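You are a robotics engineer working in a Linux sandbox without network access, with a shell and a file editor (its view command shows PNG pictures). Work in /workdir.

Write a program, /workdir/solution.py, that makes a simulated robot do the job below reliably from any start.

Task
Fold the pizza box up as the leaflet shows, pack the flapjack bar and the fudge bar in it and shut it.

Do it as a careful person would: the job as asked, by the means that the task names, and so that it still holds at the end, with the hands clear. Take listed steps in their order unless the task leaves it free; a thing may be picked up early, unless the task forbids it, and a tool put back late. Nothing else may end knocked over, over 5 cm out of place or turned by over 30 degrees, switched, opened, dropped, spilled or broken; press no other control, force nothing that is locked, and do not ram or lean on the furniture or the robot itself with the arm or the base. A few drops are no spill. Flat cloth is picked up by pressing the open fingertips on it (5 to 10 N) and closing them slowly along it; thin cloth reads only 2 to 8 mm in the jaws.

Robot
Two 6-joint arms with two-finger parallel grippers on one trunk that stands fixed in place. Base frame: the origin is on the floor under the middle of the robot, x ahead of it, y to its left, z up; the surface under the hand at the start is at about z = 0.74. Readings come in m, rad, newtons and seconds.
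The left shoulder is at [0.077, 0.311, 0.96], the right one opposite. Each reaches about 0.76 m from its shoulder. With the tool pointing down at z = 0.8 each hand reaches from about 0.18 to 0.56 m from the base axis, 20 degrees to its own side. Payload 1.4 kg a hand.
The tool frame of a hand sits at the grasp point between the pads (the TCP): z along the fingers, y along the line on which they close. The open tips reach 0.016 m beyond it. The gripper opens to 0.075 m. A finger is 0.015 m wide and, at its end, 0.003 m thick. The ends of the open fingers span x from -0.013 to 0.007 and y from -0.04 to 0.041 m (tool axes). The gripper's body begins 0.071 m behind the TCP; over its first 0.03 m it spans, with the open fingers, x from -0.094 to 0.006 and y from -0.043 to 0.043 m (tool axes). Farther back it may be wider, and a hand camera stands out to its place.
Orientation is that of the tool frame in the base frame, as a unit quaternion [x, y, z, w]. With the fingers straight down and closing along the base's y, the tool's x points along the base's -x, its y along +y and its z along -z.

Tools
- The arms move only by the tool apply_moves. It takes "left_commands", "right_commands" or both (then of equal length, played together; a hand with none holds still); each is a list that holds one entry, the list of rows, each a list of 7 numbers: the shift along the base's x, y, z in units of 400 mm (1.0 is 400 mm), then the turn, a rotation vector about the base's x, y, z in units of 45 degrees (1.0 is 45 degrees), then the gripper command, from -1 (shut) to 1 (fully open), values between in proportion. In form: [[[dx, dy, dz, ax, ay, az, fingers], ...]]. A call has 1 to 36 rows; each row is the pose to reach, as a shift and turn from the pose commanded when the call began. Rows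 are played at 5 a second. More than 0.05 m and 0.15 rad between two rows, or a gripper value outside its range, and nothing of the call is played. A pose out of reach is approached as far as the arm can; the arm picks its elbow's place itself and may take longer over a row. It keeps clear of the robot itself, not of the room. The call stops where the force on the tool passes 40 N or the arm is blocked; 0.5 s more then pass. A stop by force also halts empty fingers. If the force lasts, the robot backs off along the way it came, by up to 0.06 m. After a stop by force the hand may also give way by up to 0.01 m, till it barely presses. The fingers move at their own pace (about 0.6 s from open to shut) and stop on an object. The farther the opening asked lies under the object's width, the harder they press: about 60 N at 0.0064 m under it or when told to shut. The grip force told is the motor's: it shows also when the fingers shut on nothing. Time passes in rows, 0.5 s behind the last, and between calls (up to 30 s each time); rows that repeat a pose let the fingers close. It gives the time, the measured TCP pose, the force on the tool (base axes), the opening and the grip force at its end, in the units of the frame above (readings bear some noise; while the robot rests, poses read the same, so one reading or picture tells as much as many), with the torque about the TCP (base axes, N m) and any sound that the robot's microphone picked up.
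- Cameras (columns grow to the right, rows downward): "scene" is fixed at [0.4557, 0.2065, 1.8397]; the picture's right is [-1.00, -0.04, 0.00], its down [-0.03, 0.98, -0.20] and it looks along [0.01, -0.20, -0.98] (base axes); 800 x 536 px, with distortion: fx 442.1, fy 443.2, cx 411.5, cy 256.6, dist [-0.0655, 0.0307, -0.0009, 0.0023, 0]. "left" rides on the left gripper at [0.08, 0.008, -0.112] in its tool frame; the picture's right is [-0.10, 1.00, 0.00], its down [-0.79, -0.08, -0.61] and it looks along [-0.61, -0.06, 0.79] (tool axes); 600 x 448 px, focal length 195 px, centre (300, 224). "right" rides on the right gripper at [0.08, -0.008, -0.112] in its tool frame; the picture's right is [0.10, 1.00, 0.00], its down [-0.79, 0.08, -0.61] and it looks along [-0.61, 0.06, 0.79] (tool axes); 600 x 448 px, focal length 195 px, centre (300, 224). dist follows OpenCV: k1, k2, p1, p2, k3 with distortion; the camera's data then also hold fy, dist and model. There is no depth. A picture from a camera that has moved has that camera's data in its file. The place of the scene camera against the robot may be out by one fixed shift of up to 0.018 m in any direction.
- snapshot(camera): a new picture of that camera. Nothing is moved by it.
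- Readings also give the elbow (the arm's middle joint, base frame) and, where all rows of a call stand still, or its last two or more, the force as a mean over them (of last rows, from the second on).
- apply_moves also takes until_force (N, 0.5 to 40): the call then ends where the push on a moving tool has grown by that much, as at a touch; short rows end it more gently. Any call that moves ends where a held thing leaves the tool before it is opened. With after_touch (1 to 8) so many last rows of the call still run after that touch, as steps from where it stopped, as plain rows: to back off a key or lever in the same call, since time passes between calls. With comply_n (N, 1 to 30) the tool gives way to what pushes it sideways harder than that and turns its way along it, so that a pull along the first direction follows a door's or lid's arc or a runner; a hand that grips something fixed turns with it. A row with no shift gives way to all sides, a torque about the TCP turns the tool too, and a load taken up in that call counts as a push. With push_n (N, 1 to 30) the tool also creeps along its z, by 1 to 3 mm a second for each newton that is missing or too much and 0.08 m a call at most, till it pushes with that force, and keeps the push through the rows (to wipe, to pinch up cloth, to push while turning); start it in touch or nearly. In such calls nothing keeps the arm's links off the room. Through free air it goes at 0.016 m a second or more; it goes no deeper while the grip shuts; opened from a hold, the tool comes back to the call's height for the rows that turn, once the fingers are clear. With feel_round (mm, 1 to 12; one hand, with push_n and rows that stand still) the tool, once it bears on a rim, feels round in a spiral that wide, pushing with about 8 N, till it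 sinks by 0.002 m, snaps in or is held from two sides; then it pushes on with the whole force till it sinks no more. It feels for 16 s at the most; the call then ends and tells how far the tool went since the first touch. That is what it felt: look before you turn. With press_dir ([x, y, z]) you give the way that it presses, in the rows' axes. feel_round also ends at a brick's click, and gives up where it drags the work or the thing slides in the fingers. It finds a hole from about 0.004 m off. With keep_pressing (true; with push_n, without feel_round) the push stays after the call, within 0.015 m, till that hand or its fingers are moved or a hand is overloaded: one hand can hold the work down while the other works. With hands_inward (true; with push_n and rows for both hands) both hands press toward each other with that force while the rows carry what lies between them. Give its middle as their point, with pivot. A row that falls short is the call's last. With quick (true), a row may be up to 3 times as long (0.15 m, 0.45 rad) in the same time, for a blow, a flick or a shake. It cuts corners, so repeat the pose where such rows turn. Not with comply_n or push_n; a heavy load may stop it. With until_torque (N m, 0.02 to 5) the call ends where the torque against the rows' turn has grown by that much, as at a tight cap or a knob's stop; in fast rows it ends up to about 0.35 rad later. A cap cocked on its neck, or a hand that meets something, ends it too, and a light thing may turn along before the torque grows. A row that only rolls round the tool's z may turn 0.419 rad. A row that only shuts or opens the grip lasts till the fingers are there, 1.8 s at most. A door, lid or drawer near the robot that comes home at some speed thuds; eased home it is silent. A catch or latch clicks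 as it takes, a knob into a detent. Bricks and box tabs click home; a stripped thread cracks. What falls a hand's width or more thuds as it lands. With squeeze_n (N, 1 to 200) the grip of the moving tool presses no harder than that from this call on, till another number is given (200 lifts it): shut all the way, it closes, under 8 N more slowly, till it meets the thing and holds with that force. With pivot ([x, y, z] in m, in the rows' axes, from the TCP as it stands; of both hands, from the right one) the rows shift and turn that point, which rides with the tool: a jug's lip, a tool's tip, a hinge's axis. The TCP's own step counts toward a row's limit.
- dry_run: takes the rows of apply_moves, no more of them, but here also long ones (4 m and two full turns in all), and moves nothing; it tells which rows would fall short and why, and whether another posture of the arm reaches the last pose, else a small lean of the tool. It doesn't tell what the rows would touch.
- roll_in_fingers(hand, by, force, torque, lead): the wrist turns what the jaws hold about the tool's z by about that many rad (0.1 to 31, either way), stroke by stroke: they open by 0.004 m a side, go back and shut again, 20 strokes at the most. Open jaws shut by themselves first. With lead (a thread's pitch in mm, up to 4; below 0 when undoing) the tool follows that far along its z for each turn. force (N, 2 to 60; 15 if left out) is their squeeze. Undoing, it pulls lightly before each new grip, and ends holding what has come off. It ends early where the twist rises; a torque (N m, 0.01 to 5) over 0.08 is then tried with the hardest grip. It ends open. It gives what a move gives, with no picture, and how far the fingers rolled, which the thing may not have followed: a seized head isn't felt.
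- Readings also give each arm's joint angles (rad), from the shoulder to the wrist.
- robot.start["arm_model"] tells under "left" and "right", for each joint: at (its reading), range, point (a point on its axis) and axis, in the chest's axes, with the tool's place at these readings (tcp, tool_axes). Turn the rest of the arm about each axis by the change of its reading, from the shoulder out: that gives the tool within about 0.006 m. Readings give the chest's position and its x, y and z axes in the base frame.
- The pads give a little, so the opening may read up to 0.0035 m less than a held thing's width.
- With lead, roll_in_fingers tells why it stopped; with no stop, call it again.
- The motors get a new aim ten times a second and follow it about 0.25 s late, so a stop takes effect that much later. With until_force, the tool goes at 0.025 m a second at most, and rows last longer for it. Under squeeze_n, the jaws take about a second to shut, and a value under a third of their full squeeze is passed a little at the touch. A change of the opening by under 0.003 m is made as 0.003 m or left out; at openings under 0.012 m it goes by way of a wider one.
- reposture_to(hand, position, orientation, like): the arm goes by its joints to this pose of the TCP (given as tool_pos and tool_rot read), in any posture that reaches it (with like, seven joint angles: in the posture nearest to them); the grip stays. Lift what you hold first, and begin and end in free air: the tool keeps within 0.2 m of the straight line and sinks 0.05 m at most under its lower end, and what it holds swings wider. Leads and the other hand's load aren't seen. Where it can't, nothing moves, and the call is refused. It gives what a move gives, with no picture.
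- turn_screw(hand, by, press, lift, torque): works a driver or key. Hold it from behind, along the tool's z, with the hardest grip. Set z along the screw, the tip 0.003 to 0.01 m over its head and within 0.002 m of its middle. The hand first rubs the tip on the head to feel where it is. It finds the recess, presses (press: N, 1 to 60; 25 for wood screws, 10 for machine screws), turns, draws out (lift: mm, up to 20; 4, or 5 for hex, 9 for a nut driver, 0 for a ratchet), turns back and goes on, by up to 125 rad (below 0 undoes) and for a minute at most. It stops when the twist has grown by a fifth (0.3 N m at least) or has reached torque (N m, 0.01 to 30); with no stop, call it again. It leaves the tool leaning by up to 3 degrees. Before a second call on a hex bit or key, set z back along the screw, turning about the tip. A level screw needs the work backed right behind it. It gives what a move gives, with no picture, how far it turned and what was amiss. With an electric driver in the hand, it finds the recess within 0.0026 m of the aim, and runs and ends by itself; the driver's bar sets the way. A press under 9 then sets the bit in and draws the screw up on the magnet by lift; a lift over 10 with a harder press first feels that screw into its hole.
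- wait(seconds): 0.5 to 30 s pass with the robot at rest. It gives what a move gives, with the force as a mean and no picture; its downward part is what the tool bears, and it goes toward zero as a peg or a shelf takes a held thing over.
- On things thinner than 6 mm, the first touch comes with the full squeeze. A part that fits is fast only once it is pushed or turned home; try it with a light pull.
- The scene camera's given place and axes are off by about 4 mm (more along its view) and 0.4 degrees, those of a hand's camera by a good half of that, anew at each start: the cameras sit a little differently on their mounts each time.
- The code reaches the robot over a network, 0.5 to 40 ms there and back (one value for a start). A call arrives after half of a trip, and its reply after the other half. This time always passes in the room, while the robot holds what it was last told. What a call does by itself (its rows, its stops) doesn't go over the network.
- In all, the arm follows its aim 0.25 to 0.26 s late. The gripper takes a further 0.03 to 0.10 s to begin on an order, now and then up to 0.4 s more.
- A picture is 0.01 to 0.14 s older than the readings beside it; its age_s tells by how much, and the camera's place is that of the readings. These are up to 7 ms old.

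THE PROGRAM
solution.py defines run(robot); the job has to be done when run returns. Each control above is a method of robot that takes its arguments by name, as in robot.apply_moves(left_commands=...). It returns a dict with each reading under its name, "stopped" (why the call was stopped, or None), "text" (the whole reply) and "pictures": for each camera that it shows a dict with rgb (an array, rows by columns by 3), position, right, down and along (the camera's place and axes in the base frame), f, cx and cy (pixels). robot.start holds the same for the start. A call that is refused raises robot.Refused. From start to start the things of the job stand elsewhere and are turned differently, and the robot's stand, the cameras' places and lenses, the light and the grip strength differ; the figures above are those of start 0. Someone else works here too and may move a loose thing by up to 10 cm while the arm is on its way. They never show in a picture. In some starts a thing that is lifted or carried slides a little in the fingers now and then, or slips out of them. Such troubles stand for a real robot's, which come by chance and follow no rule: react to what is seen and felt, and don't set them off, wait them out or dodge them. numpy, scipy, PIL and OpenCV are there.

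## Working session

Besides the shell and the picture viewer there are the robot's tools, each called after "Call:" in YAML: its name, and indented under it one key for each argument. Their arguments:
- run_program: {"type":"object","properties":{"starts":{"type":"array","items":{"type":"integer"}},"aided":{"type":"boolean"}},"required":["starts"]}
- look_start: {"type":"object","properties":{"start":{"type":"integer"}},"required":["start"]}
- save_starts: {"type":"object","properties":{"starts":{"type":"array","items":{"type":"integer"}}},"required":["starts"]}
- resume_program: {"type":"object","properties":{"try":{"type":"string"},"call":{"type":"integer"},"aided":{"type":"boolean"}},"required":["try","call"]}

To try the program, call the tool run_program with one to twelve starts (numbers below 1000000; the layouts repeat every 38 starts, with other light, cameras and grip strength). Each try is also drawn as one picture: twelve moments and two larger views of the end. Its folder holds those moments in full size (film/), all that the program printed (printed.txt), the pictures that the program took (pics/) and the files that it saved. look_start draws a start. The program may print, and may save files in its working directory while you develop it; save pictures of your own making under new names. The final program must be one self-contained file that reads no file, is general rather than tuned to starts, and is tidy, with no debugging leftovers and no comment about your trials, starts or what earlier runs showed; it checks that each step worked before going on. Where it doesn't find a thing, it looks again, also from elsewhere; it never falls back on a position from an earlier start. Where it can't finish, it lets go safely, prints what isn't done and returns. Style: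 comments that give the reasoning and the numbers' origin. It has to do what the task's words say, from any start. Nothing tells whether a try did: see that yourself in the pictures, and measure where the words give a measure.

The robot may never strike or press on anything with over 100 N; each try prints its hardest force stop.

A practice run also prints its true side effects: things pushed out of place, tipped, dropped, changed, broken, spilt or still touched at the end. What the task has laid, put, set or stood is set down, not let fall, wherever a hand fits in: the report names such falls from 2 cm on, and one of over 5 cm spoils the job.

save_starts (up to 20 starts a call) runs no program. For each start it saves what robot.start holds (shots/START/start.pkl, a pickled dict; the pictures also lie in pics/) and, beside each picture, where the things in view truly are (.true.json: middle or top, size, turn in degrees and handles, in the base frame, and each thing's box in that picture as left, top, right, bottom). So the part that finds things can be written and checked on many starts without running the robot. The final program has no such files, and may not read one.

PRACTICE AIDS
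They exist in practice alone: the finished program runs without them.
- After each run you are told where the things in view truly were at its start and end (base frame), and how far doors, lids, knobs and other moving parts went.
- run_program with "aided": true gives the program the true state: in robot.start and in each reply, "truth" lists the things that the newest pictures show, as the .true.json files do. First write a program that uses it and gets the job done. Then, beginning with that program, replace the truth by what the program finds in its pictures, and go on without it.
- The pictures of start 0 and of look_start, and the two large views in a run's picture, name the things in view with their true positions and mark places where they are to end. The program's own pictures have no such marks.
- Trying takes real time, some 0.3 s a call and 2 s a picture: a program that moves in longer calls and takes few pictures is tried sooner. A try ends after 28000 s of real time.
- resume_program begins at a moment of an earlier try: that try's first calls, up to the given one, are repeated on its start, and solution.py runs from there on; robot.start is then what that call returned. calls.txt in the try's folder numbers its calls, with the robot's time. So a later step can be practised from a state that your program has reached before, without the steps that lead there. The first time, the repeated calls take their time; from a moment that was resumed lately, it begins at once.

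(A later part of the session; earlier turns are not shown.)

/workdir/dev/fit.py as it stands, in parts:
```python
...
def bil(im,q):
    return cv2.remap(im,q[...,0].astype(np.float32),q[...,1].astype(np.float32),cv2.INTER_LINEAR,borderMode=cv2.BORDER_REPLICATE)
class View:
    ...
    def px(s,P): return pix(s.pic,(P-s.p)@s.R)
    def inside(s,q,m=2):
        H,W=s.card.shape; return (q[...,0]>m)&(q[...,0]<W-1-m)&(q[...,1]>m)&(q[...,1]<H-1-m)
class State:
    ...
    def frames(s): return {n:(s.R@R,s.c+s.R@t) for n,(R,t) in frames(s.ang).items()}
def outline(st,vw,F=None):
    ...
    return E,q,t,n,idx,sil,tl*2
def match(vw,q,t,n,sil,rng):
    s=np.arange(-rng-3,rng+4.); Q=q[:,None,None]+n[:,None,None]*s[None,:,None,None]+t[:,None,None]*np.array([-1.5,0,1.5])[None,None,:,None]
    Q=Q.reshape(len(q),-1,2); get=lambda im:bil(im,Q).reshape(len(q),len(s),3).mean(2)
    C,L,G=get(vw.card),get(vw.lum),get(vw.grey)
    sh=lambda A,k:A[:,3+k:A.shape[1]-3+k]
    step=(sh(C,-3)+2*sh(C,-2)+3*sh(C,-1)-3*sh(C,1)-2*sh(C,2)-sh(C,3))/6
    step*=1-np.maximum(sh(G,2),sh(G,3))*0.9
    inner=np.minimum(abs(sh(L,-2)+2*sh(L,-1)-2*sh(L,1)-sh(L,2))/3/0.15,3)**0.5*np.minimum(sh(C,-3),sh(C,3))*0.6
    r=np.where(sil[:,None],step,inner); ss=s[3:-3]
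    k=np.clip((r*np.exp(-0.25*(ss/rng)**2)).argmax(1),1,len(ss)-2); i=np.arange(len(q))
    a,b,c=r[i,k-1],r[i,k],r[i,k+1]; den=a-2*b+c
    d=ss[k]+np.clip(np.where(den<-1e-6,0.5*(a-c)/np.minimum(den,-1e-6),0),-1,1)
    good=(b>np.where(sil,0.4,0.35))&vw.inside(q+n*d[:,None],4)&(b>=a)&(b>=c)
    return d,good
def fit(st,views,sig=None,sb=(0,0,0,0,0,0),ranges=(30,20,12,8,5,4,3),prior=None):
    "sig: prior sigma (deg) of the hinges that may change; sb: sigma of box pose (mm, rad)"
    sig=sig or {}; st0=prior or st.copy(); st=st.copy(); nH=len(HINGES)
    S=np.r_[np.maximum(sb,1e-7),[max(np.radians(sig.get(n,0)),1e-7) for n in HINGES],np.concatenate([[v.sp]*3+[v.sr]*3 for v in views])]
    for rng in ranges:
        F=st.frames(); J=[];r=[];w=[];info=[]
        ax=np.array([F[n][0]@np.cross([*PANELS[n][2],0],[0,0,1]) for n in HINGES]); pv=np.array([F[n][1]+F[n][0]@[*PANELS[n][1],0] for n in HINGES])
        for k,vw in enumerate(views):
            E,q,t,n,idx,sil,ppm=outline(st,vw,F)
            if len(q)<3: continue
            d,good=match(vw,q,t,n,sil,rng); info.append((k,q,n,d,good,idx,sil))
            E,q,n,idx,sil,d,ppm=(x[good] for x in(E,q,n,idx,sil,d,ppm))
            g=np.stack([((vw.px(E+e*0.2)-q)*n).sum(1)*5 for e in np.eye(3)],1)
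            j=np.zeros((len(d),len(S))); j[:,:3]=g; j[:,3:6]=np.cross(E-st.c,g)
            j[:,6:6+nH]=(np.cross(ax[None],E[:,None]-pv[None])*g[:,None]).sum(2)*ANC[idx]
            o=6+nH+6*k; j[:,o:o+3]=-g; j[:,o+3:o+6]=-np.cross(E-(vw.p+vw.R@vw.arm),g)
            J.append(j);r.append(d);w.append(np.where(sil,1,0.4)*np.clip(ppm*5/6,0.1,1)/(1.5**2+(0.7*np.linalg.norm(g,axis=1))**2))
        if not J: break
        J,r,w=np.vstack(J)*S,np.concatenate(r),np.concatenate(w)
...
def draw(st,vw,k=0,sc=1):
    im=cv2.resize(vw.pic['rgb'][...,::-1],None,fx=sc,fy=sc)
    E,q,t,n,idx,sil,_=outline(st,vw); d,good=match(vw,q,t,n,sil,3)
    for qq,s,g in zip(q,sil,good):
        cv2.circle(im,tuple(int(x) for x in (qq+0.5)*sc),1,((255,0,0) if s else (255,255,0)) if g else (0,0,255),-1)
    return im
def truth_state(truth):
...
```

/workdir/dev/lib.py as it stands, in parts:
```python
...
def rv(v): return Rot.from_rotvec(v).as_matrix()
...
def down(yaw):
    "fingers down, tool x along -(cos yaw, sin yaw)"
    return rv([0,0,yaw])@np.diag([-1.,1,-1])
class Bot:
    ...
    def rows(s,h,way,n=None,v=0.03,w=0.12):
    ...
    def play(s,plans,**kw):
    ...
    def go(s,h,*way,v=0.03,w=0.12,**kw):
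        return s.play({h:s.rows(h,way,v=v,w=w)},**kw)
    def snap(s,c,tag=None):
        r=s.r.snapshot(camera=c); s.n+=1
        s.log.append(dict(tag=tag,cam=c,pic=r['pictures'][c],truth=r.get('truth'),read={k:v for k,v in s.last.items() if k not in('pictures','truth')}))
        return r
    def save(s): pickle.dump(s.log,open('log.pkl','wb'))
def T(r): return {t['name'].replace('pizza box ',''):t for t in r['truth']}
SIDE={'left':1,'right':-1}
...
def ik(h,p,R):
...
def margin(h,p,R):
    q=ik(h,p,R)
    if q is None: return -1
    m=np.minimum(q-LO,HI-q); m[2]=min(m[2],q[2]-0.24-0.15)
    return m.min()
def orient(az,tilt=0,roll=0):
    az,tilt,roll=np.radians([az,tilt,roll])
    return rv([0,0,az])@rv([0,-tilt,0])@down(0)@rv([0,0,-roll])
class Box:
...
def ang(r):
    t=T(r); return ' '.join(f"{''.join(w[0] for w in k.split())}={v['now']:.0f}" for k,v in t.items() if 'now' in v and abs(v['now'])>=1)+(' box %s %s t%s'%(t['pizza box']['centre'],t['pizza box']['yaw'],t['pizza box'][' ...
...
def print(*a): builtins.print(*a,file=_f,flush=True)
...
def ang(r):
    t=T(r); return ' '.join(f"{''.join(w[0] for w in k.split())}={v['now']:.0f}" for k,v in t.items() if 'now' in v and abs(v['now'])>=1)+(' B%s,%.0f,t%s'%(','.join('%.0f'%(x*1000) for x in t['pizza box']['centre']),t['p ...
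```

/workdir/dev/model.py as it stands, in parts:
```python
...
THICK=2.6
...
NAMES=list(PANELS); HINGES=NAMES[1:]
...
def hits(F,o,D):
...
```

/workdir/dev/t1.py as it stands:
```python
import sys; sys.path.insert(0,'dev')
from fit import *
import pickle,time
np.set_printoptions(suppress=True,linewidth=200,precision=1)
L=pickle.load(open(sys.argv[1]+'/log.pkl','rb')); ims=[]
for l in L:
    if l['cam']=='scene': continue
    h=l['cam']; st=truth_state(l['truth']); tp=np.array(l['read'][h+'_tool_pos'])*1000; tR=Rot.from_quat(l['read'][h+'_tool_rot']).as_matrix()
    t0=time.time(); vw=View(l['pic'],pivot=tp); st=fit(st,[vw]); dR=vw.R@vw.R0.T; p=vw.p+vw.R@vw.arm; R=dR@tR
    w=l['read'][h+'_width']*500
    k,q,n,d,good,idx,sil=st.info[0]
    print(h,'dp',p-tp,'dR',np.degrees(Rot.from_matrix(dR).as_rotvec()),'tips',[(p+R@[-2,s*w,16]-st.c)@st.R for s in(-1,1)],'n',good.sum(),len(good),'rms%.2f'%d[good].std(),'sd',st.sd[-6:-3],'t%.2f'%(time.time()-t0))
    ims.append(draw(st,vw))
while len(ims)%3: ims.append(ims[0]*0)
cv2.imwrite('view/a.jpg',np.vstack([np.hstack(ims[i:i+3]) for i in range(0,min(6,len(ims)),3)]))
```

View /workdir/view/a.jpg

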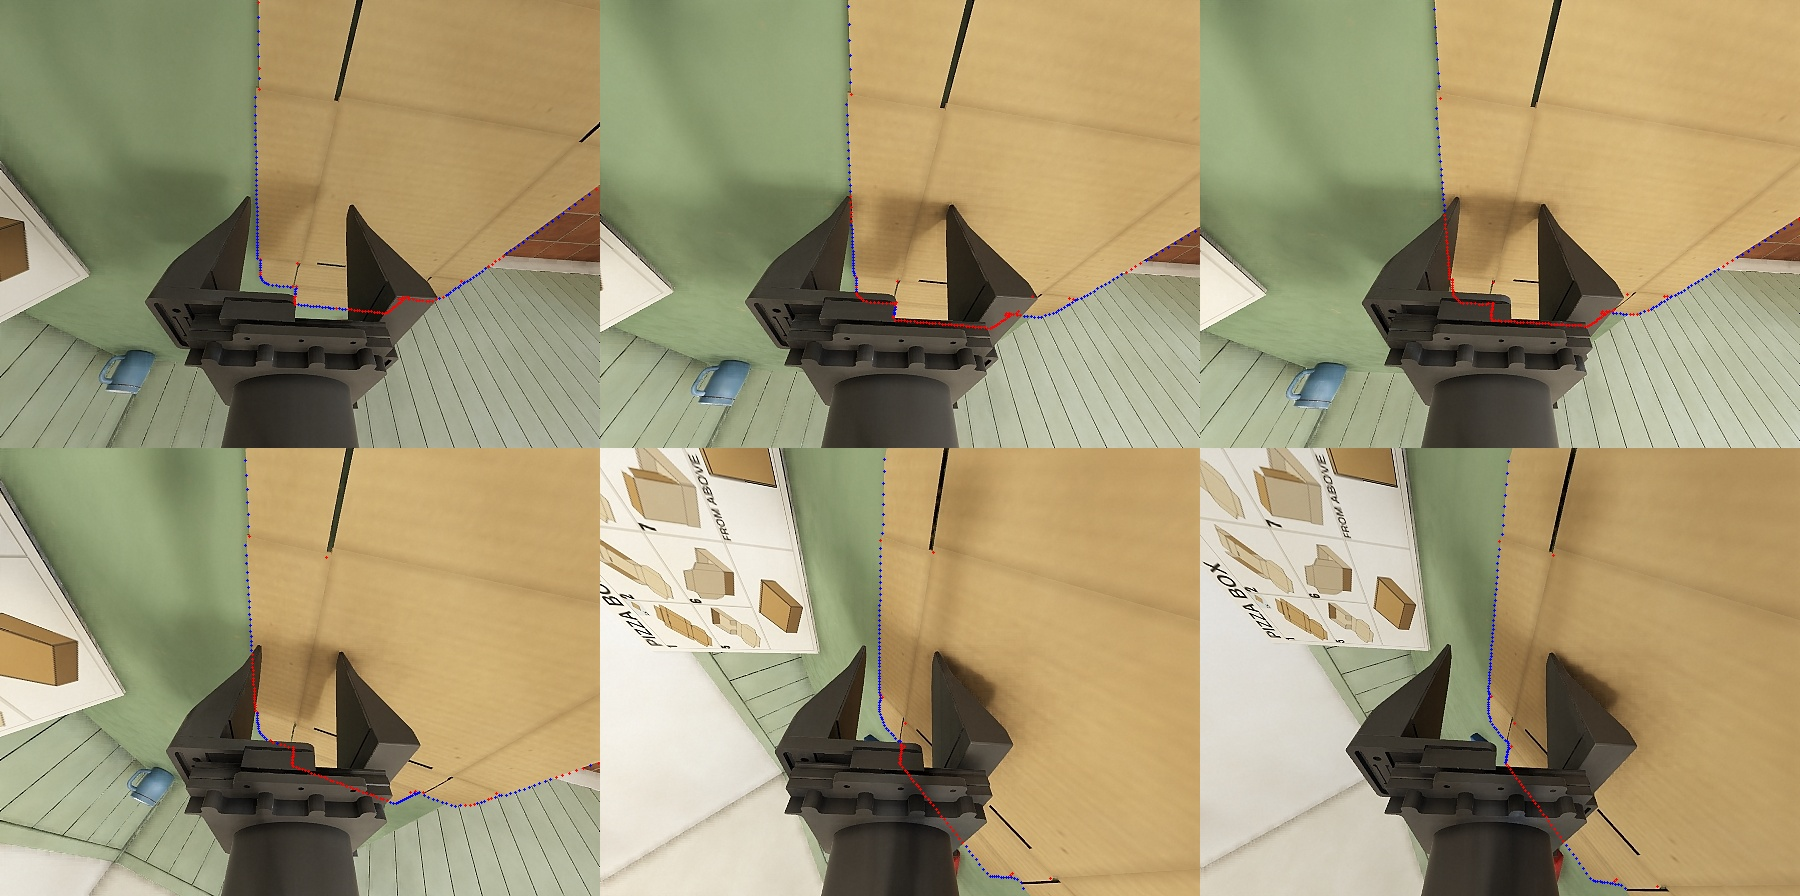

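```bash
cd /workdir; python3 - <<'E'
import re
s=open('dev/fit.py').read()
s=s.replace("def match(vw,q,t,n,sil,rng):","""def _ridges(step=6.):
    out=[]
    def add(panel,a,b,flat):
        a,b=np.array(a,float),np.array(b,float); L=np.linalg.norm(b-a); k=max(1,int(L/step))
        for s in (np.arange(k)+0.5)/k: out.append((NAMES.index(panel),*(a+(b-a)*s),*((b-a)/L),flat))
    for s,n in((1,'+'),(-1,'-')):
        add('base',(85.6,32*s),(85.6,62*s),('front',))
        add('base',(-85,86.6*s),(85,86.6*s),('side'+n,)); add('lid',(-305,82*s),(-155,82*s),('wing'+n,))
        add('front',(95,88.3*s),(142,88.3*s),('front','side'+n,'fear'+n)); add('back',(-95,88.3*s),(-142,88.3*s),('back','side'+n,'bear'+n))
        add('side'+n,(88.2,92*s),(88.2,134*s),('fear'+n,)); add('side'+n,(-88.2,92*s),(-88.2,134*s),('bear'+n,))
    add('base',(-91.6,-82),(-91.6,82),('back',)); add('back',(-144.6,-78),(-144.6,78),('lid',)); add('lid',(-317.6,-73),(-317.6,73),('flap',))
    return np.array([o[:5] for o in out]),np.array([[n in o[5] for n in HINGES] for o in out])
RIDGE,RFLAT=_ridges()
def creases(st,vw,F):
    ok=~(RFLAT&(abs(np.array([st.ang[n] for n in HINGES]))>8)).any(1); S=RIDGE[ok]; idx=S[:,0].astype(int)
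    Rs=np.array([F[n][0] for n in NAMES])[idx]; ts=np.array([F[n][1] for n in NAMES])[idx]
    P=ts+Rs[:,:,0]*S[:,1:2]+Rs[:,:,1]*S[:,2:3]+Rs[:,:,2]*THICK/2; Tn=Rs[:,:,0]*S[:,3:4]+Rs[:,:,1]*S[:,4:5]
    D=P-vw.p; dist=np.linalg.norm(D,axis=1)
    ok=(D@vw.R[:,2]>0.25*dist)&vw.inside(vw.px(P))&(-(D*Rs[:,:,2]).sum(1)>0.3*dist)&(dist<1.6*vw.pic['f'])
    ok[ok]=hits(F,vw.p,D[ok]).min(0)>0.999
    P,Tn,idx=P[ok],Tn[ok],idx[ok]
    q=vw.px(P); t=vw.px(P+Tn*0.5)-q; tl=np.linalg.norm(t,axis=1); t/=tl[:,None]+1e-9
    return P,q,t,np.c_[t[:,1],-t[:,0]],idx,np.zeros(len(q),bool),tl*2
def match_crease(vw,q,t,n,rng):
    s=np.arange(-rng-5,rng+6.); Q=q[:,None,None]+n[:,None,None]*s[None,:,None,None]+t[:,None,None]*np.arange(-4,5,2.)[None,None,:,None]
    Q=Q.reshape(len(q),-1,2); get=lambda im:bil(im,Q).reshape(len(q),len(s),5).mean(2)
    C,L=get(vw.card),get(vw.lum); sh=lambda A,k:A[:,5+k:A.shape[1]-5+k]
    mid=(sh(L,-1)+2*sh(L,0)+sh(L,1))/4; a,b=(sh(L,-5)+sh(L,-4))/2-mid,(sh(L,5)+sh(L,4))/2-mid
    r=(a+b)/2*np.minimum(sh(C,-5),sh(C,5)); ss=s[5:-5]
    k=np.clip(r.argmax(1),1,len(ss)-2); i=np.arange(len(q)); both=np.minimum(a,b)[i,k]
    a,b,c=r[i,k-1],r[i,k],r[i,k+1]; den=a-2*b+c
    d=ss[k]+np.clip(np.where(den<-1e-6,0.5*(a-c)/np.minimum(den,-1e-6),0),-1,1)
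    return d,(b>0.035)&(both>0.02)&(b>=a)&(b>=c)&vw.inside(q+n*d[:,None],6)
def measure(st,vw,F,rng):
    E,q,t,n,idx,sil,ppm=outline(st,vw,F)
    if len(q)<3: return None
    A=[E,q,n,idx,sil,ppm,*match(vw,q,t,n,sil,rng)]
    if rng<=12:
        E,q,t,n,idx,sil,ppm=creases(st,vw,F)
        if len(q): A=[np.concatenate(x) for x in zip(A,[E,q,n,idx,sil,ppm,*match_crease(vw,q,t,n,rng)])]
    return A
def match(vw,q,t,n,sil,rng):""")
s=s.replace("""            E,q,t,n,idx,sil,ppm=outline(st,vw,F)
            if len(q)<3: continue
            d,good=match(vw,q,t,n,sil,rng); info""","""            A=measure(st,vw,F,rng)
            if A is None: continue
            E,q,n,idx,sil,ppm,d,good=A; info""")
s=s.replace("""    E,q,t,n,idx,sil,_=outline(st,vw); d,good=match(vw,q,t,n,sil,3)""","""    A=measure(st,vw,st.frames(),3)
    if A is None: return im
    E,q,n,idx,sil,ppm,d,good=A""")
open('dev/fit.py','w').write(s)
E
python3 dev/t1.py runs/007_start2
cat > dev/e.py <<'E'
def run(robot):
    b=Bot(robot); B=Box(robot.start); rng=np.random.default_rng(1)
    b.play({'left':b.rows('left',[([0.25,0.35,0.95],down(0),1)]),'right':b.rows('right',[([0.25,-0.3,0.95],down(0),1)])})
    b.snap('scene')
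    for h in('right','left'):
        n=0
        while n<20:
            p=B.P(rng.uniform(-120,160),rng.uniform(-110,140),rng.uniform(50,110))
            az=np.degrees(np.arctan2(p[1]-0.3*SIDE[h],p[0]-0.06))
            R=orient(az,rng.uniform(-10,30),0)@rv([np.radians(rng.uniform(-30,30)),0,0])@rv([0,0,np.radians(rng.uniform(-100,100))])
            if margin(h,p,R)<0.1: continue
            way=b.rows(h,[(p,R)])
            q=[ik(h,w[0],w[1]) for w in way]
            if min(margin(h,w[0],w[1]) for w in way)<0.03 or (len(q)>1 and abs(np.diff(q,axis=0)).max()>0.5): continue
            b.play({h:way+[way[-1]]*2}); b.snap(h,b.cmd[h]); n+=1
        b.go(h,([0.3,0.1*SIDE[h],0.93],down(0)),([0.25,0.35*SIDE[h],0.95],down(0)))
    b.save()
E
cat dev/lib.py dev/e.py > solution.py
```

```text
right dp [-0.9 10.4 -1.6] dR [ 2.2 -4.1  2.9] tips [array([ -17.9, -138.7,   27.7]), array([-21. , -63.7,  26.2])] n 212 294 rms0.59 sd [0.5 0.5 1. ] t0.06
right dp [-0.7 10.9 -0.5] dR [ 2.  -4.1  3. ] tips [array([ -16.2, -138.9,    3.4]), array([-19.3, -63.9,   1.7])] n 157 287 rms0.66 sd [0.6 0.5 1.1] t0.05
right dp [-0.1  8.8 -1. ] dR [ 2.3 -4.1  2.5] tips [array([ -16.9, -127.2,    1.9]), array([-19.6, -65.4,   1.6])] n 135 292 rms0.69 sd [0.6 0.7 1.1] t0.05
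right dp [-1.2 10.3  0.4] dR [ 2.4 -2.9  2.4] tips [array([ -18. , -122. ,   18.3]), array([-19.6, -65.8,   1.9])] n 161 277 rms0.63 sd [0.8 0.7 0.8] t0.05
right dp [-6.5 10.7 -0.4] dR [ 2.4 -1.3  1.6] tips [array([ -20.8, -100.1,   43.1]), array([-20. , -66.4,   3.7])] n 153 235 rms0.51 sd [0.8 0.8 0.5] t0.05
right dp [-7.2 11.7 -0.2] dR [ 2.2 -1.4  2. ] tips [array([ -20.3, -112.3,   62.4]), array([-19.8, -66.7,   3.6])] n 161 231 rms0.51 sd [0.9 0.8 0.6] t0.05
```

Call:
run_program:
  starts: [2,10]
  aided: true

```text
start 2: the program ran to its end; ended at 143 s after 84 calls; force stops 0; side effects: none; picture: runs/008_start2/film.png
truly, at the start (base frame, m): pizza box middle [0.393, -0.017, 0.741], turned 131.0 degrees; flapjack bar middle [0.594, 0.215, 0.748], turned -124.0 degrees; pizza box inside top [0.392, -0.018, 0.743], turned 131.0 degrees; fudge bar middle [0.683, 0.07, 0.748], turned 73.0 degrees; pizza box back wall middle [0.304, -0.095, 0.741], turned to -0.0 degrees (shut 90.0, open 0.0); pizza box left back ear middle [0.379, -0.179, 0.741], turned to 0.0 degrees (shut 90.0, open 0.0); pizza box lid middle [0.219, -0.169, 0.741], turned to 0.0 degrees (shut 90.0, open 0.0); pizza box right back ear middle [0.23, -0.009, 0.741], turned to 0.0 degrees (shut 90.0, open 0.0); pizza box left lid wing middle [0.284, -0.249, 0.741], turned to 0.0 degrees (shut 90.0, open 0.0); pizza box right lid wing middle [0.149, -0.094, 0.741], turned to 0.0 degrees (shut 90.0, open 0.0); pizza box left side middle [0.467, -0.102, 0.741], turned to -0.0 degrees (shut 90.0, open 0.0); pizza box right side middle [0.318, 0.068, 0.741], turned to -0.0 degrees (shut 90.0, open 0.0); pizza box lid flap middle [0.138, -0.241, 0.741], turned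 to 0.0 degrees (shut 90.0, open 0.0); pizza box front wall middle [0.482, 0.061, 0.741], turned to -0.0 degrees (shut 90.0, open 0.0); pizza box left front ear middle [0.556, -0.024, 0.741], turned to -0.0 degrees (shut 90.0, open 0.0); pizza box right front ear middle [0.407, 0.146, 0.741], turned to -0.0 degrees (shut 90.0, open 0.0)
truly, at the end (base frame, m): pizza box middle [0.393, -0.017, 0.741], turned 131.0 degrees; flapjack bar middle [0.594, 0.215, 0.748], turned -124.0 degrees; pizza box inside top [0.392, -0.018, 0.743], turned 131.0 degrees; fudge bar middle [0.683, 0.07, 0.748], turned 73.0 degrees; pizza box left lid wing middle [0.284, -0.249, 0.741], turned to 0.0 degrees (shut 90.0, open 0.0); pizza box lid flap middle [0.138, -0.241, 0.741], turned to 0.0 degrees (shut 90.0, open 0.0); pizza box lid middle [0.219, -0.169, 0.741], turned to 0.0 degrees (shut 90.0, open 0.0); pizza box left back ear middle [0.379, -0.179, 0.741], turned to 0.0 degrees (shut 90.0, open 0.0); pizza box right front ear middle [0.407, 0.146, 0.741], turned to -0.0 degrees (shut 90.0, open 0.0); pizza box back wall middle [0.304, -0.095, 0.741], turned to -0.0 degrees (shut 90.0, open 0.0); pizza box right lid wing middle [0.149, -0.094, 0.741], turned to 0.0 degrees (shut 90.0, open 0.0); pizza box right side middle [0.318, 0.068, 0.741], turned to -0.0 degrees (shut 90.0, open 0.0); pizza box left side middle [0.467, -0.102, 0.741], turned to -0.0 degrees (shut 90.0, open 0.0); pizza box right back ear middle [0.23, -0.009, 0.741], turned to 0.0 degrees (shut 90.0, open 0.0); leaflet middle [0.644, -0.385, 0.873], turned -147.0 degrees; pizza box wall top middle [0.504, 0.081, 0.741], turned to -0.0 degrees (shut 90.0, open 0.0)
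truly, parts that move: pizza box back wall turns from 90 (shut) to 0 (open) degrees: -0 at the start, -0 to -0 on the way, -0 at the end; pizza box left back ear turns from 90 (shut) to 0 (open) degrees: 0 at the start, 0 to 0 on the way, 0 at the end; pizza box lid turns from 90 (shut) to 0 (open) degrees: 0 at the start, 0 to 0 on the way, 0 at the end; pizza box right back ear turns from 90 (shut) to 0 (open) degrees: 0 at the start, 0 to 0 on the way, 0 at the end; pizza box left lid wing turns from 90 (shut) to 0 (open) degrees: 0 at the start, 0 to 0 on the way, 0 at the end; pizza box right lid wing turns from 90 (shut) to 0 (open) degrees: 0 at the start, 0 to 0 on the way, 0 at the end; pizza box left side turns from 90 (shut) to 0 (open) degrees: -0 at the start, -0 to -0 on the way, -0 at the end; pizza box right side turns from 90 (shut) to 0 (open) degrees: -0 at the start, -0 to -0 on the way, -0 at the end

start 10: the program ran to its end; ended at 132 s after 84 calls; force stops 0; side effects: none; picture: runs/008_start10/film.png
truly, at the start (base frame, m): pizza box middle [0.351, -0.053, 0.741], turned 160.0 degrees; flapjack bar middle [0.584, 0.187, 0.748], turned -2.0 degrees; pizza box inside top [0.35, -0.054, 0.743], turned 160.0 degrees; fudge bar middle [0.717, 0.048, 0.748], turned -7.0 degrees; pizza box right back ear middle [0.205, -0.126, 0.741], turned to 0.0 degrees (shut 90.0, open 0.0); pizza box right side middle [0.244, -0.015, 0.741], turned to 0.0 degrees (shut 90.0, open 0.0); pizza box back wall middle [0.311, -0.164, 0.741], turned to -0.0 degrees (shut 90.0, open 0.0); pizza box right lid wing middle [0.175, -0.24, 0.741], turned to 0.0 degrees (shut 90.0, open 0.0); pizza box lid middle [0.273, -0.271, 0.741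], turned to 0.0 degrees (shut 90.0, open 0.0); pizza box right front ear middle [0.283, 0.096, 0.741], turned to -0.0 degrees (shut 90.0, open 0.0); pizza box left back ear middle [0.418, -0.201, 0.741], turned to 0.0 degrees (shut 90.0, open 0.0); pizza box left side middle [0.457, -0.091, 0.741], turned to 0.0 degrees (shut 90.0, open 0.0); pizza box front wall middle [0.39, 0.059, 0.741], turned to -0.0 degrees (shut 90.0, open 0.0); pizza box wall top middle [0.4, 0.087, 0.741], turned to -0.0 degrees (shut 90.0, open 0.0); pizza box left lid wing middle [0.369, -0.308, 0.741], turned to 0.0 degrees (shut 90.0, open 0.0); pizza box inner wall middle [0.41, 0.115, 0.741], turned to -0.0 degrees (shut 90.0, open 0.0)
truly, at the end (base frame, m): pizza box middle [0.351, -0.053, 0.741], turned 160.0 degrees; flapjack bar middle [0.584, 0.187, 0.748], turned -2.0 degrees; pizza box inside top [0.35, -0.054, 0.743], turned 160.0 degrees; fudge bar middle [0.717, 0.048, 0.748], turned -7.0 degrees; pizza box lid flap middle [0.237, -0.373, 0.741], turned to 0.0 degrees (shut 90.0, open 0.0); pizza box lid middle [0.273, -0.271, 0.741], turned to 0.0 degrees (shut 90.0, open 0.0); pizza box left lid wing middle [0.369, -0.308, 0.741], turned to 0.0 degrees (shut 90.0, open 0.0); pizza box right lid wing middle [0.175, -0.24, 0.741], turned to 0.0 degrees (shut 90.0, open 0.0); pizza box back wall middle [0.311, -0.164, 0.741], turned to -0.0 degrees (shut 90.0, open 0.0); pizza box left back ear middle [0.418, -0.201, 0.741], turned to 0.0 degrees (shut 90.0, open 0.0); pizza box right back ear middle [0.205, -0.126, 0.741], turned to 0.0 degrees (shut 90.0, open 0.0); pizza box right front ear middle [0.283, 0.096, 0.741], turned to -0.0 degrees (shut 90.0, open 0.0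); leaflet middle [0.601, -0.365, 0.873], turned -124.0 degrees; pizza box inner wall middle [0.41, 0.115, 0.741], turned to -0.0 degrees (shut 90.0, open 0.0); pizza box wall top middle [0.4, 0.087, 0.741], turned to -0.0 degrees (shut 90.0, open 0.0); pizza box left side middle [0.457, -0.091, 0.741], turned to 0.0 degrees (shut 90.0, open 0.0)
truly, parts that move: pizza box right back ear turns from 90 (shut) to 0 (open) degrees: 0 at the start, 0 to 0 on the way, 0 at the end; pizza box right side turns from 90 (shut) to 0 (open) degrees: 0 at the start, 0 to 0 on the way, 0 at the end; pizza box back wall turns from 90 (shut) to 0 (open) degrees: -0 at the start, -0 to -0 on the way, -0 at the end; pizza box right lid wing turns from 90 (shut) to 0 (open) degrees: 0 at the start, 0 to 0 on the way, 0 at the end; pizza box lid turns from 90 (shut) to 0 (open) degrees: 0 at the start, 0 to 0 on the way, 0 at the end; pizza box right front ear turns from 90 (shut) to 0 (open) degrees: -0 at the start, -0 to -0 on the way, -0 at the end; pizza box left back ear turns from 90 (shut) to 0 (open) degrees: 0 at the start, 0 to 0 on the way, 0 at the end; pizza box left side turns from 90 (shut) to 0 (open) degrees: 0 at the start, 0 to 0 on the way, 0 at the end
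```

```bash
cd /workdir; cat > dev/t2.py <<'E'
import sys; sys.path.insert(0,'dev')
from fit import *
import pickle,time
from scipy.optimize import least_squares
np.set_printoptions(suppress=True,linewidth=200,precision=1)
SIDE={'left':1,'right':-1}
def Rz(a): c,s=np.cos(a),np.sin(a); return np.array([[c,-s,0],[s,c,0],[0,0,1]])
def Ry(a): c,s=np.cos(a),np.sin(a); return np.array([[c,0,s],[0,1,0],[-s,0,c]])
def Rx(a): c,s=np.cos(a),np.sin(a); return np.array([[1,0,0],[0,c,-s],[0,s,c]])
def fk(h,q):
    s=-SIDE[h]; R=Rz(s*q[0]); p=np.array([60,300*SIDE[h],960.]); pts=[p];ax=[R[:,2]*s]
    p=p+R@[20,0,0]; pts.append(p);ax.append(R[:,1])
    p=p+R@Ry(q[1])@[0,0,264]; pts.append(p);ax.append(R[:,1])
    p=p+R@Ry(q[1]+q[2]-0.2401)@[0,0,252.3]; pts.append(p);ax.append(R[:,1])
    R=R@Ry(q[1]+q[2]+q[3]); p=p+R@[0,0,73.7]; pts.append(p);ax.append(R[:,0]*s)
    R=R@Rx(s*(q[4]-np.pi/2)); pts.append(p);ax.append(R[:,2]*s)
    R=R@Rz(s*q[5]); return p+R@[44,0,166.6],R,np.array(pts),np.array(ax)
if __name__=='__main__':
  for run in sys.argv[1:]:
    L=pickle.load(open(run+'/log.pkl','rb')); st0=truth_state(L[0]['truth'])
    for h in('right','left'):
        D=[]
        for l in L:
            if l['cam']!=h: continue
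            tp=np.array(l['read'][h+'_tool_pos'])*1000; tR=Rot.from_quat(l['read'][h+'_tool_rot']).as_matrix(); q=np.delete(l['read'][h+'_joint angles'],2)
            vw=View(l['pic'],pivot=tp); st=fit(st0,[vw]); dR=vw.R@vw.R0.T; p=vw.p+vw.R@vw.arm
            pf,Rf,pts,ax=fk(h,q); k,_,n,d,good,idx,sil=st.info[0]
            J=np.vstack([np.cross(ax,pf-pts).T,ax.T]); e=np.r_[p-tp,Rot.from_matrix(dR).as_rotvec()]
            D.append((q,J,e,st.sd[-6:],tR,pts,ax,l,pf-tp,good.sum(),d[good].std()))
        pickle.dump(D,open(f'{run}/cal_{h}.pkl','wb'))
        if run==sys.argv[1] and h=='right':
            for d in D: print(np.degrees(d[0]).round(0),d[2][:3],np.degrees(d[2][3:]),'dq',np.degrees(np.linalg.solve(d[1],d[2])),'sd',d[3][:3],d[9],round(d[10],2))
        for name,cols in(('off',lambda d:d[1]),('off+mount',lambda d:np.c_[d[1],np.kron(np.eye(2),d[4])]),
              ('off+mount+base',lambda d:np.c_[d[1],np.kron(np.eye(2),d[4]),np.eye(6)[:,:3]]),
              ('off+mount+grav',lambda d:np.c_[d[1],np.kron(np.eye(2),d[4]),d[1][:,1:5]*d[1][2,1:5]/300]),
              ('off+mount+grav+fr',lambda d:np.c_[d[1],np.kron(np.eye(2),d[4]),d[1][:,1:5]*d[1][2,1:5]/300,d[1]*np.sign(d[1].T@np.r_[np.array(d[7]['read'][h+'_force'])/1000,d[7]['read'][h+'_ft_torque']])]),
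              ):
            W=[1/np.hypot(d[3],[.7]*3+[.003]*3) for d in D]
            A=np.vstack([cols(d)*w[:,None] for d,w in zip(D,W)]); y=np.concatenate([d[2]*w for d,w in zip(D,W)])
            S=np.ones(A.shape[1])*0.05
            if 'mount' in name: S[6:9]=3; S[9:12]=0.006
            if 'base' in name: S[12:15]=3
            x=S*np.linalg.solve((A*S).T@(A*S)+np.eye(len(S)),(A*S).T@y); r=np.array([d[2]-cols(d)@x for d in D])
            print(h,name,'res',1.48*np.median(abs(r[:,:3]),0),np.degrees(1.48*np.median(abs(r[:,3:]),0)),'x',np.where(S>1,x,np.degrees(x)))
E
python3 dev/t2.py runs/008_start2 runs/008_start10
```

```text
[ 53.  39.  96.  18.  78. -18.] [-2.4 15.5  7.9] [ 3.  -4.1  1.8] dq [ 1.9 -1.8  2.5 -5.5  1.4 -0.6] sd [1.4 1.8 1.2] 113 0.47
[ 46.  43.  86.  46.  68. -26.] [-2.8 15.2  1.3] [ 3.7 -4.1  2.9] dq [ 1.9 -2.6  3.8 -6.3  0.3 -1.1] sd [1.2 1.2 1.2] 136 0.72
[ 27.  30. 103.  47.  89.  89.] [-4.  12.   2.9] [ 2.7 -3.7  2.8] dq [ 1.6 -3.   4.2 -5.7 -0.8 -1.2] sd [0.8 0.6 0.3] 294 0.62
[ 27.  33. 100.  26.  95.  81.] [-2.4  8.4  7.5] [ 2.  -3.   2.2] dq [ 0.8 -2.5  3.5 -4.7 -0.9 -1.2] sd [1.3 1.  0.4] 188 0.56
[ 41.  31. 103.  52.  98.  68.] [-4.6 15.1 -0.5] [ 3.5 -2.8  2.4] dq [ 2.1 -2.4  3.3 -5.3 -0.8 -0.4] sd [0.4 0.3 0.4] 350 0.6
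[32. 49. 65. 55. 90. 47.] [-4.7 10.   2. ] [ 2.2 -3.9  2.8] dq [ 1.4 -4.4  7.8 -7.8 -0.1 -1.4] sd [0.8 1.4 0.4] 204 0.61
[ 40.  25. 117.  23.  67.  45.] [-3.6 11.1  3. ] [ 3.2 -4.9  2.2] dq [ 2.  -2.6  3.6 -6.6  0.6 -0.3] sd [0.6 0.6 1.1] 248 0.54
[ 38.  24. 112.  24. 116.   5.] [-3.6 12.4  4.9] [ 1.7 -2.6  2.3] dq [ 1.9 -2.3  2.7 -3.7  0.  -0.5] sd [1.  0.8 0.7] 200 0.5
[ 37.  33. 102.  31. 114. -31.] [-3.6 12.8  4.5] [ 1.7 -3.   2.3] dq [ 1.9 -2.6  3.6 -4.7  0.3 -0.5] sd [0.5 0.8 1. ] 254 0.6
[ 38.  21. 118.  17.  65. -13.] [ 0.7 10.8  5.9] [ 2.6 -5.1  2.3] dq [ 1.7 -2.4  3.  -5.7  0.7 -1.1] sd [0.8 1.  0.5] 212 0.56
[ 54.  21. 121.  20. 101.  -8.] [-4.  16.1  5.6] [ 2.9 -2.8  2.4] dq [ 2.4 -1.8  1.8 -4.1  0.5 -0.2] sd [0.6 0.7 0.6] 272 0.57
[ 54.  63.  39.  72.  87. -25.] [-5.  17.9  1.4] [ 3.7 -3.3  2.6] dq [ 1.9 -5.1  9.3 -9.1  0.3 -0.8] sd [1.1 1.4 1.5] 139 0.58
[24. 37. 99. 44. 79.  8.] [-1.2  8.6 -1.5] [ 1.9 -4.6  2.9] dq [ 1.6 -3.2  5.  -6.5  0.1 -1.4] sd [0.5 0.5 0.6] 285 0.64
[46. 67. 35. 57. 94. 81.] [-4.4 13.6  8.7] [ 2.3 -4.   2.1] dq [ 1.5 -5.9 10.9 -9.5  1.  -1. ] sd [1.1 0.6 1.6] 133 0.57
[ 41.  57.  63.  51.  73. -74.] [-1.9 16.7  5. ] [ 2.3 -4.9  2.5] dq [ 2.  -3.5  6.  -7.5  1.4 -0.7] sd [1.1 1.1 0.5] 143 0.62
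[ 57.  39.  97.  24.  93. -65.] [-5.  18.8  8.3] [ 2.7 -3.5  2.3] dq [ 2.3 -1.4  1.7 -4.6  1.4 -0.5] sd [1.  1.1 0.7] 139 0.57
[ 27.  21. 131.   6.  79.  83.] [-5.3 11.2  7.8] [ 1.5 -4.8  2.5] dq [ 2.3 -2.8  3.7 -5.7  0.6 -0.6] sd [0.4 0.4 0.4] 280 0.53
[40. 56. 58. 63. 83. 81.] [-5.8 11.5  2.2] [ 3.2 -3.5  2.4] dq [ 1.4 -4.3  7.7 -8.  -0.2 -1. ] sd [0.7 0.4 0.5] 256 0.5
[ 66.  40.  86.  52.  98. -18.] [-7.4 18.3 -0.3] [ 4.  -1.9  2.4] dq [ 2.1 -1.5  2.1 -5.1  0.1 -0.3] sd [0.7 0.8 1.4] 173 0.59
[ 56.  50.  84.  44. 119. -27.] [-6.9 16.4  1.3] [ 2.9 -1.4  2.5] dq [ 2.  -1.7  2.4 -4.1 -0.4 -0.6] sd [0.6 0.6 0.4] 229 0.56
right off res [3.7 3.5 1.6] [0.5 1.  0.4] x [ 1.7 -2.2  3.2 -5.2 -0.  -1. ]
right off+mount res [3.5 4.3 1.2] [0.5 1.  0.3] x [ 1.7 -1.9  3.3 -5.7 -0.  -0.9 -0.2 -1.  -2.9  0.1  0.1 -0. ]
right off+mount+base res [1.5 0.9 0.5] [0.4 0.3 0.3] x [ -0.1  -0.2  -0.   -4.4  -0.2  -2.7   0.7  -0.5  -1.4   0.    0.2  -0.  -17.4   3.4  -0.2]
right off+mount+grav res [3.  3.9 1. ] [0.7 0.6 0.2] x [ 1.7 -4.4  3.8 -5.6 -0.1 -0.9  0.3 -1.1  0.7  0.3  0.5 -0.  -1.3  0.1  0.3 -2.5]
right off+mount+grav+fr res [2.5 4.2 0.9] [0.5 0.7 0.3] x [ 1.8 -4.4  4.1 -5.5  0.  -0.9 -0.2 -1.   1.   0.2  0.3 -0.  -1.2  0.4  0.1 -2.  -0.1 -0.1  0.1  0.1  0.3 -0. ]
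left off res [2.  2.2 1.6] [0.4 0.3 0.2] x [-0.4  1.1 -1.2  1.3  1.4  0.1]
left off+mount res [1.6 1.6 1.1] [0.4 0.2 0.2] x [-0.3  0.6 -0.9  1.5  1.5  0.2 -1.2  0.5  2.7  0.1  0.2 -0. ]
left off+mount+base res [1.1 1.1 0.9] [0.3 0.2 0.3] x [ 0.4  0.1  0.7  0.6  1.5  0.9 -1.5  0.7  1.3  0.   0.1 -0.   7.8  0.5  1.3]
left off+mount+grav res [1.2 2.2 1. ] [0.3 0.1 0.3] x [-0.3 -0.2 -0.3  1.5  1.5  0.2 -0.9  0.2  4.9  0.2  0.2 -0.  -0.4  0.9 -3.2  0.1]
left off+mount+grav+fr res [1.1 1.6 0.9] [0.2 0.2 0.1] x [-0.3  0.  -0.7  1.4  1.5  0.2 -1.4 -0.   3.2  0.2  0.2 -0.  -0.3  0.2 -2.  -0.2  0.2  0.  -0.1 -0.1 -0.1 -0.1]
right off res [1.7 1.4 2. ] [0.4 0.8 0.3] x [ 0.7 -0.7  1.2 -2.   0.6  1.7]
right off+mount res [1.1 2.7 1.7] [0.2 0.6 0.3] x [ 0.7 -0.6  1.5 -2.6  0.9  1.7 -0.6  1.  -2.4 -0.3  0.3  0. ]
right off+mount+base res [1.4 1.7 1.3] [0.4 0.6 0.2] x [ 0.1  0.4  0.2 -2.3  0.9  1.1 -0.2  1.3 -2.4 -0.3  0.3  0.  -6.6  0.6  1. ]
right off+mount+grav res [1.3 1.7 0.9] [0.3 0.2 0.3] x [ 0.7 -3.3  2.  -2.3  0.8  1.7  0.1  1.   1.6 -0.2  0.7  0.  -1.5  0.4 -1.  -2. ]
right off+mount+grav+fr res [1.  1.6 0.9] [0.2 0.2 0.3] x [ 0.7 -3.4  2.1 -2.3  0.8  1.7  0.1  1.1  1.9 -0.2  0.7  0.  -1.5  0.4 -1.1 -1.9 -0.1 -0.1  0.1 -0.1  0.1  0.1]
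left off res [1.6 2.5 0.6] [0.4 0.2 0.3] x [ 0.2 -0.  -0.1  0.3  0.3  0.3]
left off+mount res [1.3 1.1 0.7] [0.3 0.3 0.2] x [ 0.1  0.3 -0.2 -0.1  0.5  0.3  1.6 -0.9 -2.2  0.1  0.4  0. ]
left off+mount+base res [1.3 0.9 0.6] [0.3 0.3 0.2] x [ 0.1  0.3  0.1 -0.3  0.5  0.2  1.6 -1.  -2.4  0.1  0.3  0.   0.5 -0.6  0.4]
left off+mount+grav res [1.2 1.  0.8] [0.2 0.2 0.2] x [ 0.1 -0.6  0.2 -0.1  0.6  0.3  2.2 -1.  -0.5  0.2  0.6  0.  -0.4  0.3 -1.5 -0.9]
left off+mount+grav+fr res [0.9 1.  0.6] [0.2 0.2 0.2] x [ 0.1 -0.5  0.1 -0.1  0.6  0.3  1.9 -0.9 -0.7  0.1  0.5  0.  -0.4  0.3 -1.3 -0.9  0.1 -0.   0.   0.1  0.  -0. ]
```

```bash
cd /workdir; cat > dev/t3.py <<'E'
import sys; sys.path.insert(0,'dev')
from t2 import *
def grav(h,q):
    p,R,pts,ax=fk(h,q); J=lambda P,k:np.r_[np.cross(ax[:k],P-pts[:k])[:,2],np.zeros(6-k)]
    return -9.81e-3*(1.3*J((pts[1]+pts[2])/2,2)+1.0*J((pts[2]+pts[3])/2,3)+0.45*J(pts[4],4)+0.9*J(pts[4]+R[:,2]*70,6))
def model(h,d,x):
    q=d[0]; r=d[7]['read']; tau=d[1].T@np.r_[np.array(r[h+'_force'])/1000,r[h+'_ft_torque']]; g=grav(h,q)
    qq=q+x[:6]+x[18:24]*g+x[24:30]*np.tanh(tau/[0.3,0.3,0.3,0.05,0.05,0.05])+x[30:36]*np.tanh(g/0.1)
    p,R,_,_=fk(h,qq); p0,R0,pts,_=fk(h,q)
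    Rb=rv(x[15:18]); p=Rb@(p-pts[0])+pts[0]+x[12:15]; R=Rb@R
    p=p+R@x[6:9]; R=R@rv(x[9:12])
    return np.r_[p-p0,Rot.from_matrix(R@R0.T).as_rotvec()]
for run in sys.argv[1:]:
  for h in('right','left'):
    D=pickle.load(open(f'{run}/cal_{h}.pkl','rb'))
    for name in('b','b r','b g','b g r','b g f','b l'):
        S=np.r_[[0.05]*6,[2.5]*3,[0.005]*3,[20]*3,[0.03*('r' in name)]*3,np.array([0,.002,.002,.02,.02,0])*('g' in name),[0.005*('f' in name)]*6,np.array([0,0,0,0,.01,.01])*('l' in name)]
        m=S>0
        def full(y): x=np.zeros(len(S)); x[m]=y*S[m]; return x
        f=lambda y:np.r_[np.concatenate([(model(h,d,full(y))-d[2])/np.hypot(d[3],[.5]*3+[.002]*3) for d in D]),y]
        o=least_squares(f,np.zeros(m.sum()),loss='soft_l1'); x=full(o.x); r=np.array([model(h,d,x)-d[2] for d in D])
        print(h,name,'cost%.0f'%o.cost,1.48*np.median(abs(r[:,:3]),0),np.degrees(1.48*np.median(abs(r[:,3:]),0)),np.where(S>1,x,np.degrees(x))[m])
E
python3 dev/t3.py runs/008_start2 runs/008_start10
```

```text
right b cost46 [1.4 0.9 0.4] [0.3 0.2 0.3] [ -0.2   0.   -0.2  -4.4  -0.3  -2.8   0.9  -0.5  -1.4   0.    0.1  -0.  -18.4   3.7  -0.3]
right b r cost44 [1.2 0.8 0.4] [0.4 0.3 0.3] [ -0.1   0.8  -0.4  -4.3  -0.1  -2.8   0.9  -0.3  -1.5   0.    0.1  -0.  -18.7   3.1  -0.3   0.6  -0.3  -0.1]
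right b g cost41 [1.4 0.7 0.4] [0.2 0.2 0.3] [ -0.2  -1.3   0.1  -4.2  -0.3  -2.7   0.7  -0.6   0.1   0.1   0.2  -0.  -17.2   4.4  -2.    0.1   0.1   0.2   1.2]
right b g r cost37 [1.  0.8 0.5] [0.2 0.3 0.3] [ -0.1  -0.4  -0.1  -4.2  -0.   -2.8   0.7  -0.3   0.2   0.    0.2  -0.  -17.6   3.6  -1.5   0.7  -0.3  -0.    0.1   0.    0.2   1.5]
right b g f cost38 [0.9 0.6 0.4] [0.2 0.3 0.2] [ -0.2  -1.1   0.1  -4.3  -0.3  -2.7   0.6  -0.6  -0.    0.1   0.2  -0.  -17.4   4.4  -1.4   0.    0.1   0.1   1.2   0.1  -0.1   0.1   0.    0.1  -0.1]
right b l cost44 [1.6 0.9 0.4] [0.2 0.3 0.3] [ -0.2  -0.   -0.1  -4.5  -0.3  -2.8   0.9  -0.6  -0.7   0.    0.2  -0.  -18.4   3.6   0.6   0.2   0. ]
left b cost50 [0.9 1.1 0.8] [0.3 0.2 0.3] [ 0.4 -0.   0.8  0.7  1.6  1.  -1.5  0.7  1.2  0.   0.1 -0.   8.7  0.5  0.5]
left b r cost40 [0.9 1.2 0.6] [0.2 0.2 0.2] [ 0.3  1.1  0.5  0.6  1.   1.  -1.5  0.9  0.7  0.1  0.1 -0.   7.7  0.7  1.3 -0.1 -0.9 -0.1]
left b g cost45 [1.  1.  0.8] [0.2 0.2 0.3] [ 0.3 -0.7  0.6  0.9  1.6  0.8 -1.4  0.5  3.4  0.1  0.1 -0.   7.5  0.2 -0.1  0.  -0.   0.8  0.4]
left b g r cost32 [0.9 1.  0.5] [0.2 0.2 0.3] [ 0.2  0.2  0.7  0.9  1.   0.9 -1.4  0.7  3.6  0.1  0.  -0.   6.4  0.5  0.5 -0.2 -1.1 -0.1  0.1 -0.1  0.9  1. ]
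left b g f cost30 [0.5 0.6 0.5] [0.2 0.1 0.2] [ 0.3 -0.4 -0.   1.1  1.6  0.7 -2.1  0.2  1.4  0.1  0.1 -0.   5.8  0.7 -1.9  0.   0.   0.7  0.6  0.3 -0.1 -0.  -0.  -0.1 -0. ]
left b l cost50 [0.9 1.1 0.8] [0.3 0.2 0.3] [ 0.4 -0.   0.8  0.7  1.5  1.  -1.5  0.6  1.2  0.   0.1 -0.   8.7  0.5  0.5 -0.   0. ]
right b cost65 [1.3 1.4 1.3] [0.4 0.5 0.3] [ 0.1  0.4  0.2 -2.3  0.9  1.1  0.1  1.6 -2.1 -0.3  0.4 -0.  -6.7  0.6  1.3]
right b r cost47 [1.1 1.2 0.7] [0.4 0.5 0.2] [ 0.   1.2  0.1 -2.1  0.3  1.2 -0.4  1.1 -2.1 -0.3  0.3  0.  -7.6  0.9 -0.4  0.  -1.2  0. ]
right b g cost45 [0.9 1.1 1. ] [0.3 0.2 0.3] [ 0.1 -2.4  0.7 -1.7  0.9  1.1 -0.5  1.3  0.6 -0.3  0.4 -0.  -4.7  2.1 -2.6  0.2  0.   0.9  1.6]
right b g r cost33 [1.  1.  0.4] [0.2 0.2 0.3] [ 0.  -0.8  0.3 -1.8  0.3  1.2 -0.7  1.   0.6 -0.3  0.4  0.  -6.2  1.8 -1.8 -0.  -1.   0.   0.1  0.1  0.7  1.7]
right b g f cost43 [1.1 0.9 0.9] [0.3 0.2 0.3] [ 0.1 -2.6  0.7 -1.6  0.9  1.2 -0.3  1.2  0.1 -0.3  0.4 -0.  -4.7  2.1 -3.5  0.2  0.   0.8  1.7  0.1 -0.   0.  -0.1  0.   0.1]
right b l cost60 [1.5 1.5 1.1] [0.2 0.3 0.3] [ 0.   0.4  0.3 -2.4  0.9  1.   0.1  1.6 -0.4 -0.3  0.4 -0.  -7.   0.9  3.4  0.3  0. ]
left b cost46 [1.2 0.9 0.7] [0.3 0.4 0.2] [ 0.1  0.3  0.1 -0.3  0.5  0.3  1.7 -1.  -2.1  0.1  0.4  0.   0.6 -0.2  0.9]
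left b r cost44 [1.3 1.  0.9] [0.3 0.3 0.2] [ 0.1  0.4  0.  -0.3  0.3  0.3  1.7 -0.9 -2.2  0.1  0.4  0.   0.3 -0.2  0.7  0.1 -0.3 -0. ]
left b g cost34 [0.9 0.8 0.9] [0.2 0.2 0.2] [ 0.  -1.2 -0.1  0.1  0.5  0.2  1.7 -0.9 -0.3  0.1  0.4  0.   0.2 -1.3 -2.1  0.1  0.   0.8  0.8]
left b g r cost32 [1.  0.9 0.8] [0.1 0.1 0.2] [ 0.  -0.9 -0.2  0.1  0.3  0.2  1.7 -0.8 -0.   0.1  0.4  0.  -0.2 -1.2 -1.8  0.  -0.4 -0.   0.1  0.   0.8  1.1]
left b g f cost30 [0.6 1.  0.8] [0.2 0.2 0.1] [ 0.  -1.  -0.2  0.1  0.5  0.2  1.6 -1.  -0.6  0.1  0.4  0.  -0.1 -0.8 -1.9  0.1  0.   0.8  0.9  0.1 -0.  -0.   0.1 -0.   0. ]
left b l cost44 [1.2 0.9 0.7] [0.2 0.3 0.2] [ 0.1  0.2  0.2 -0.4  0.5  0.2  1.6 -1.1 -1.3  0.1  0.4  0.   0.5 -0.5  1.6  0.2  0. ]
```

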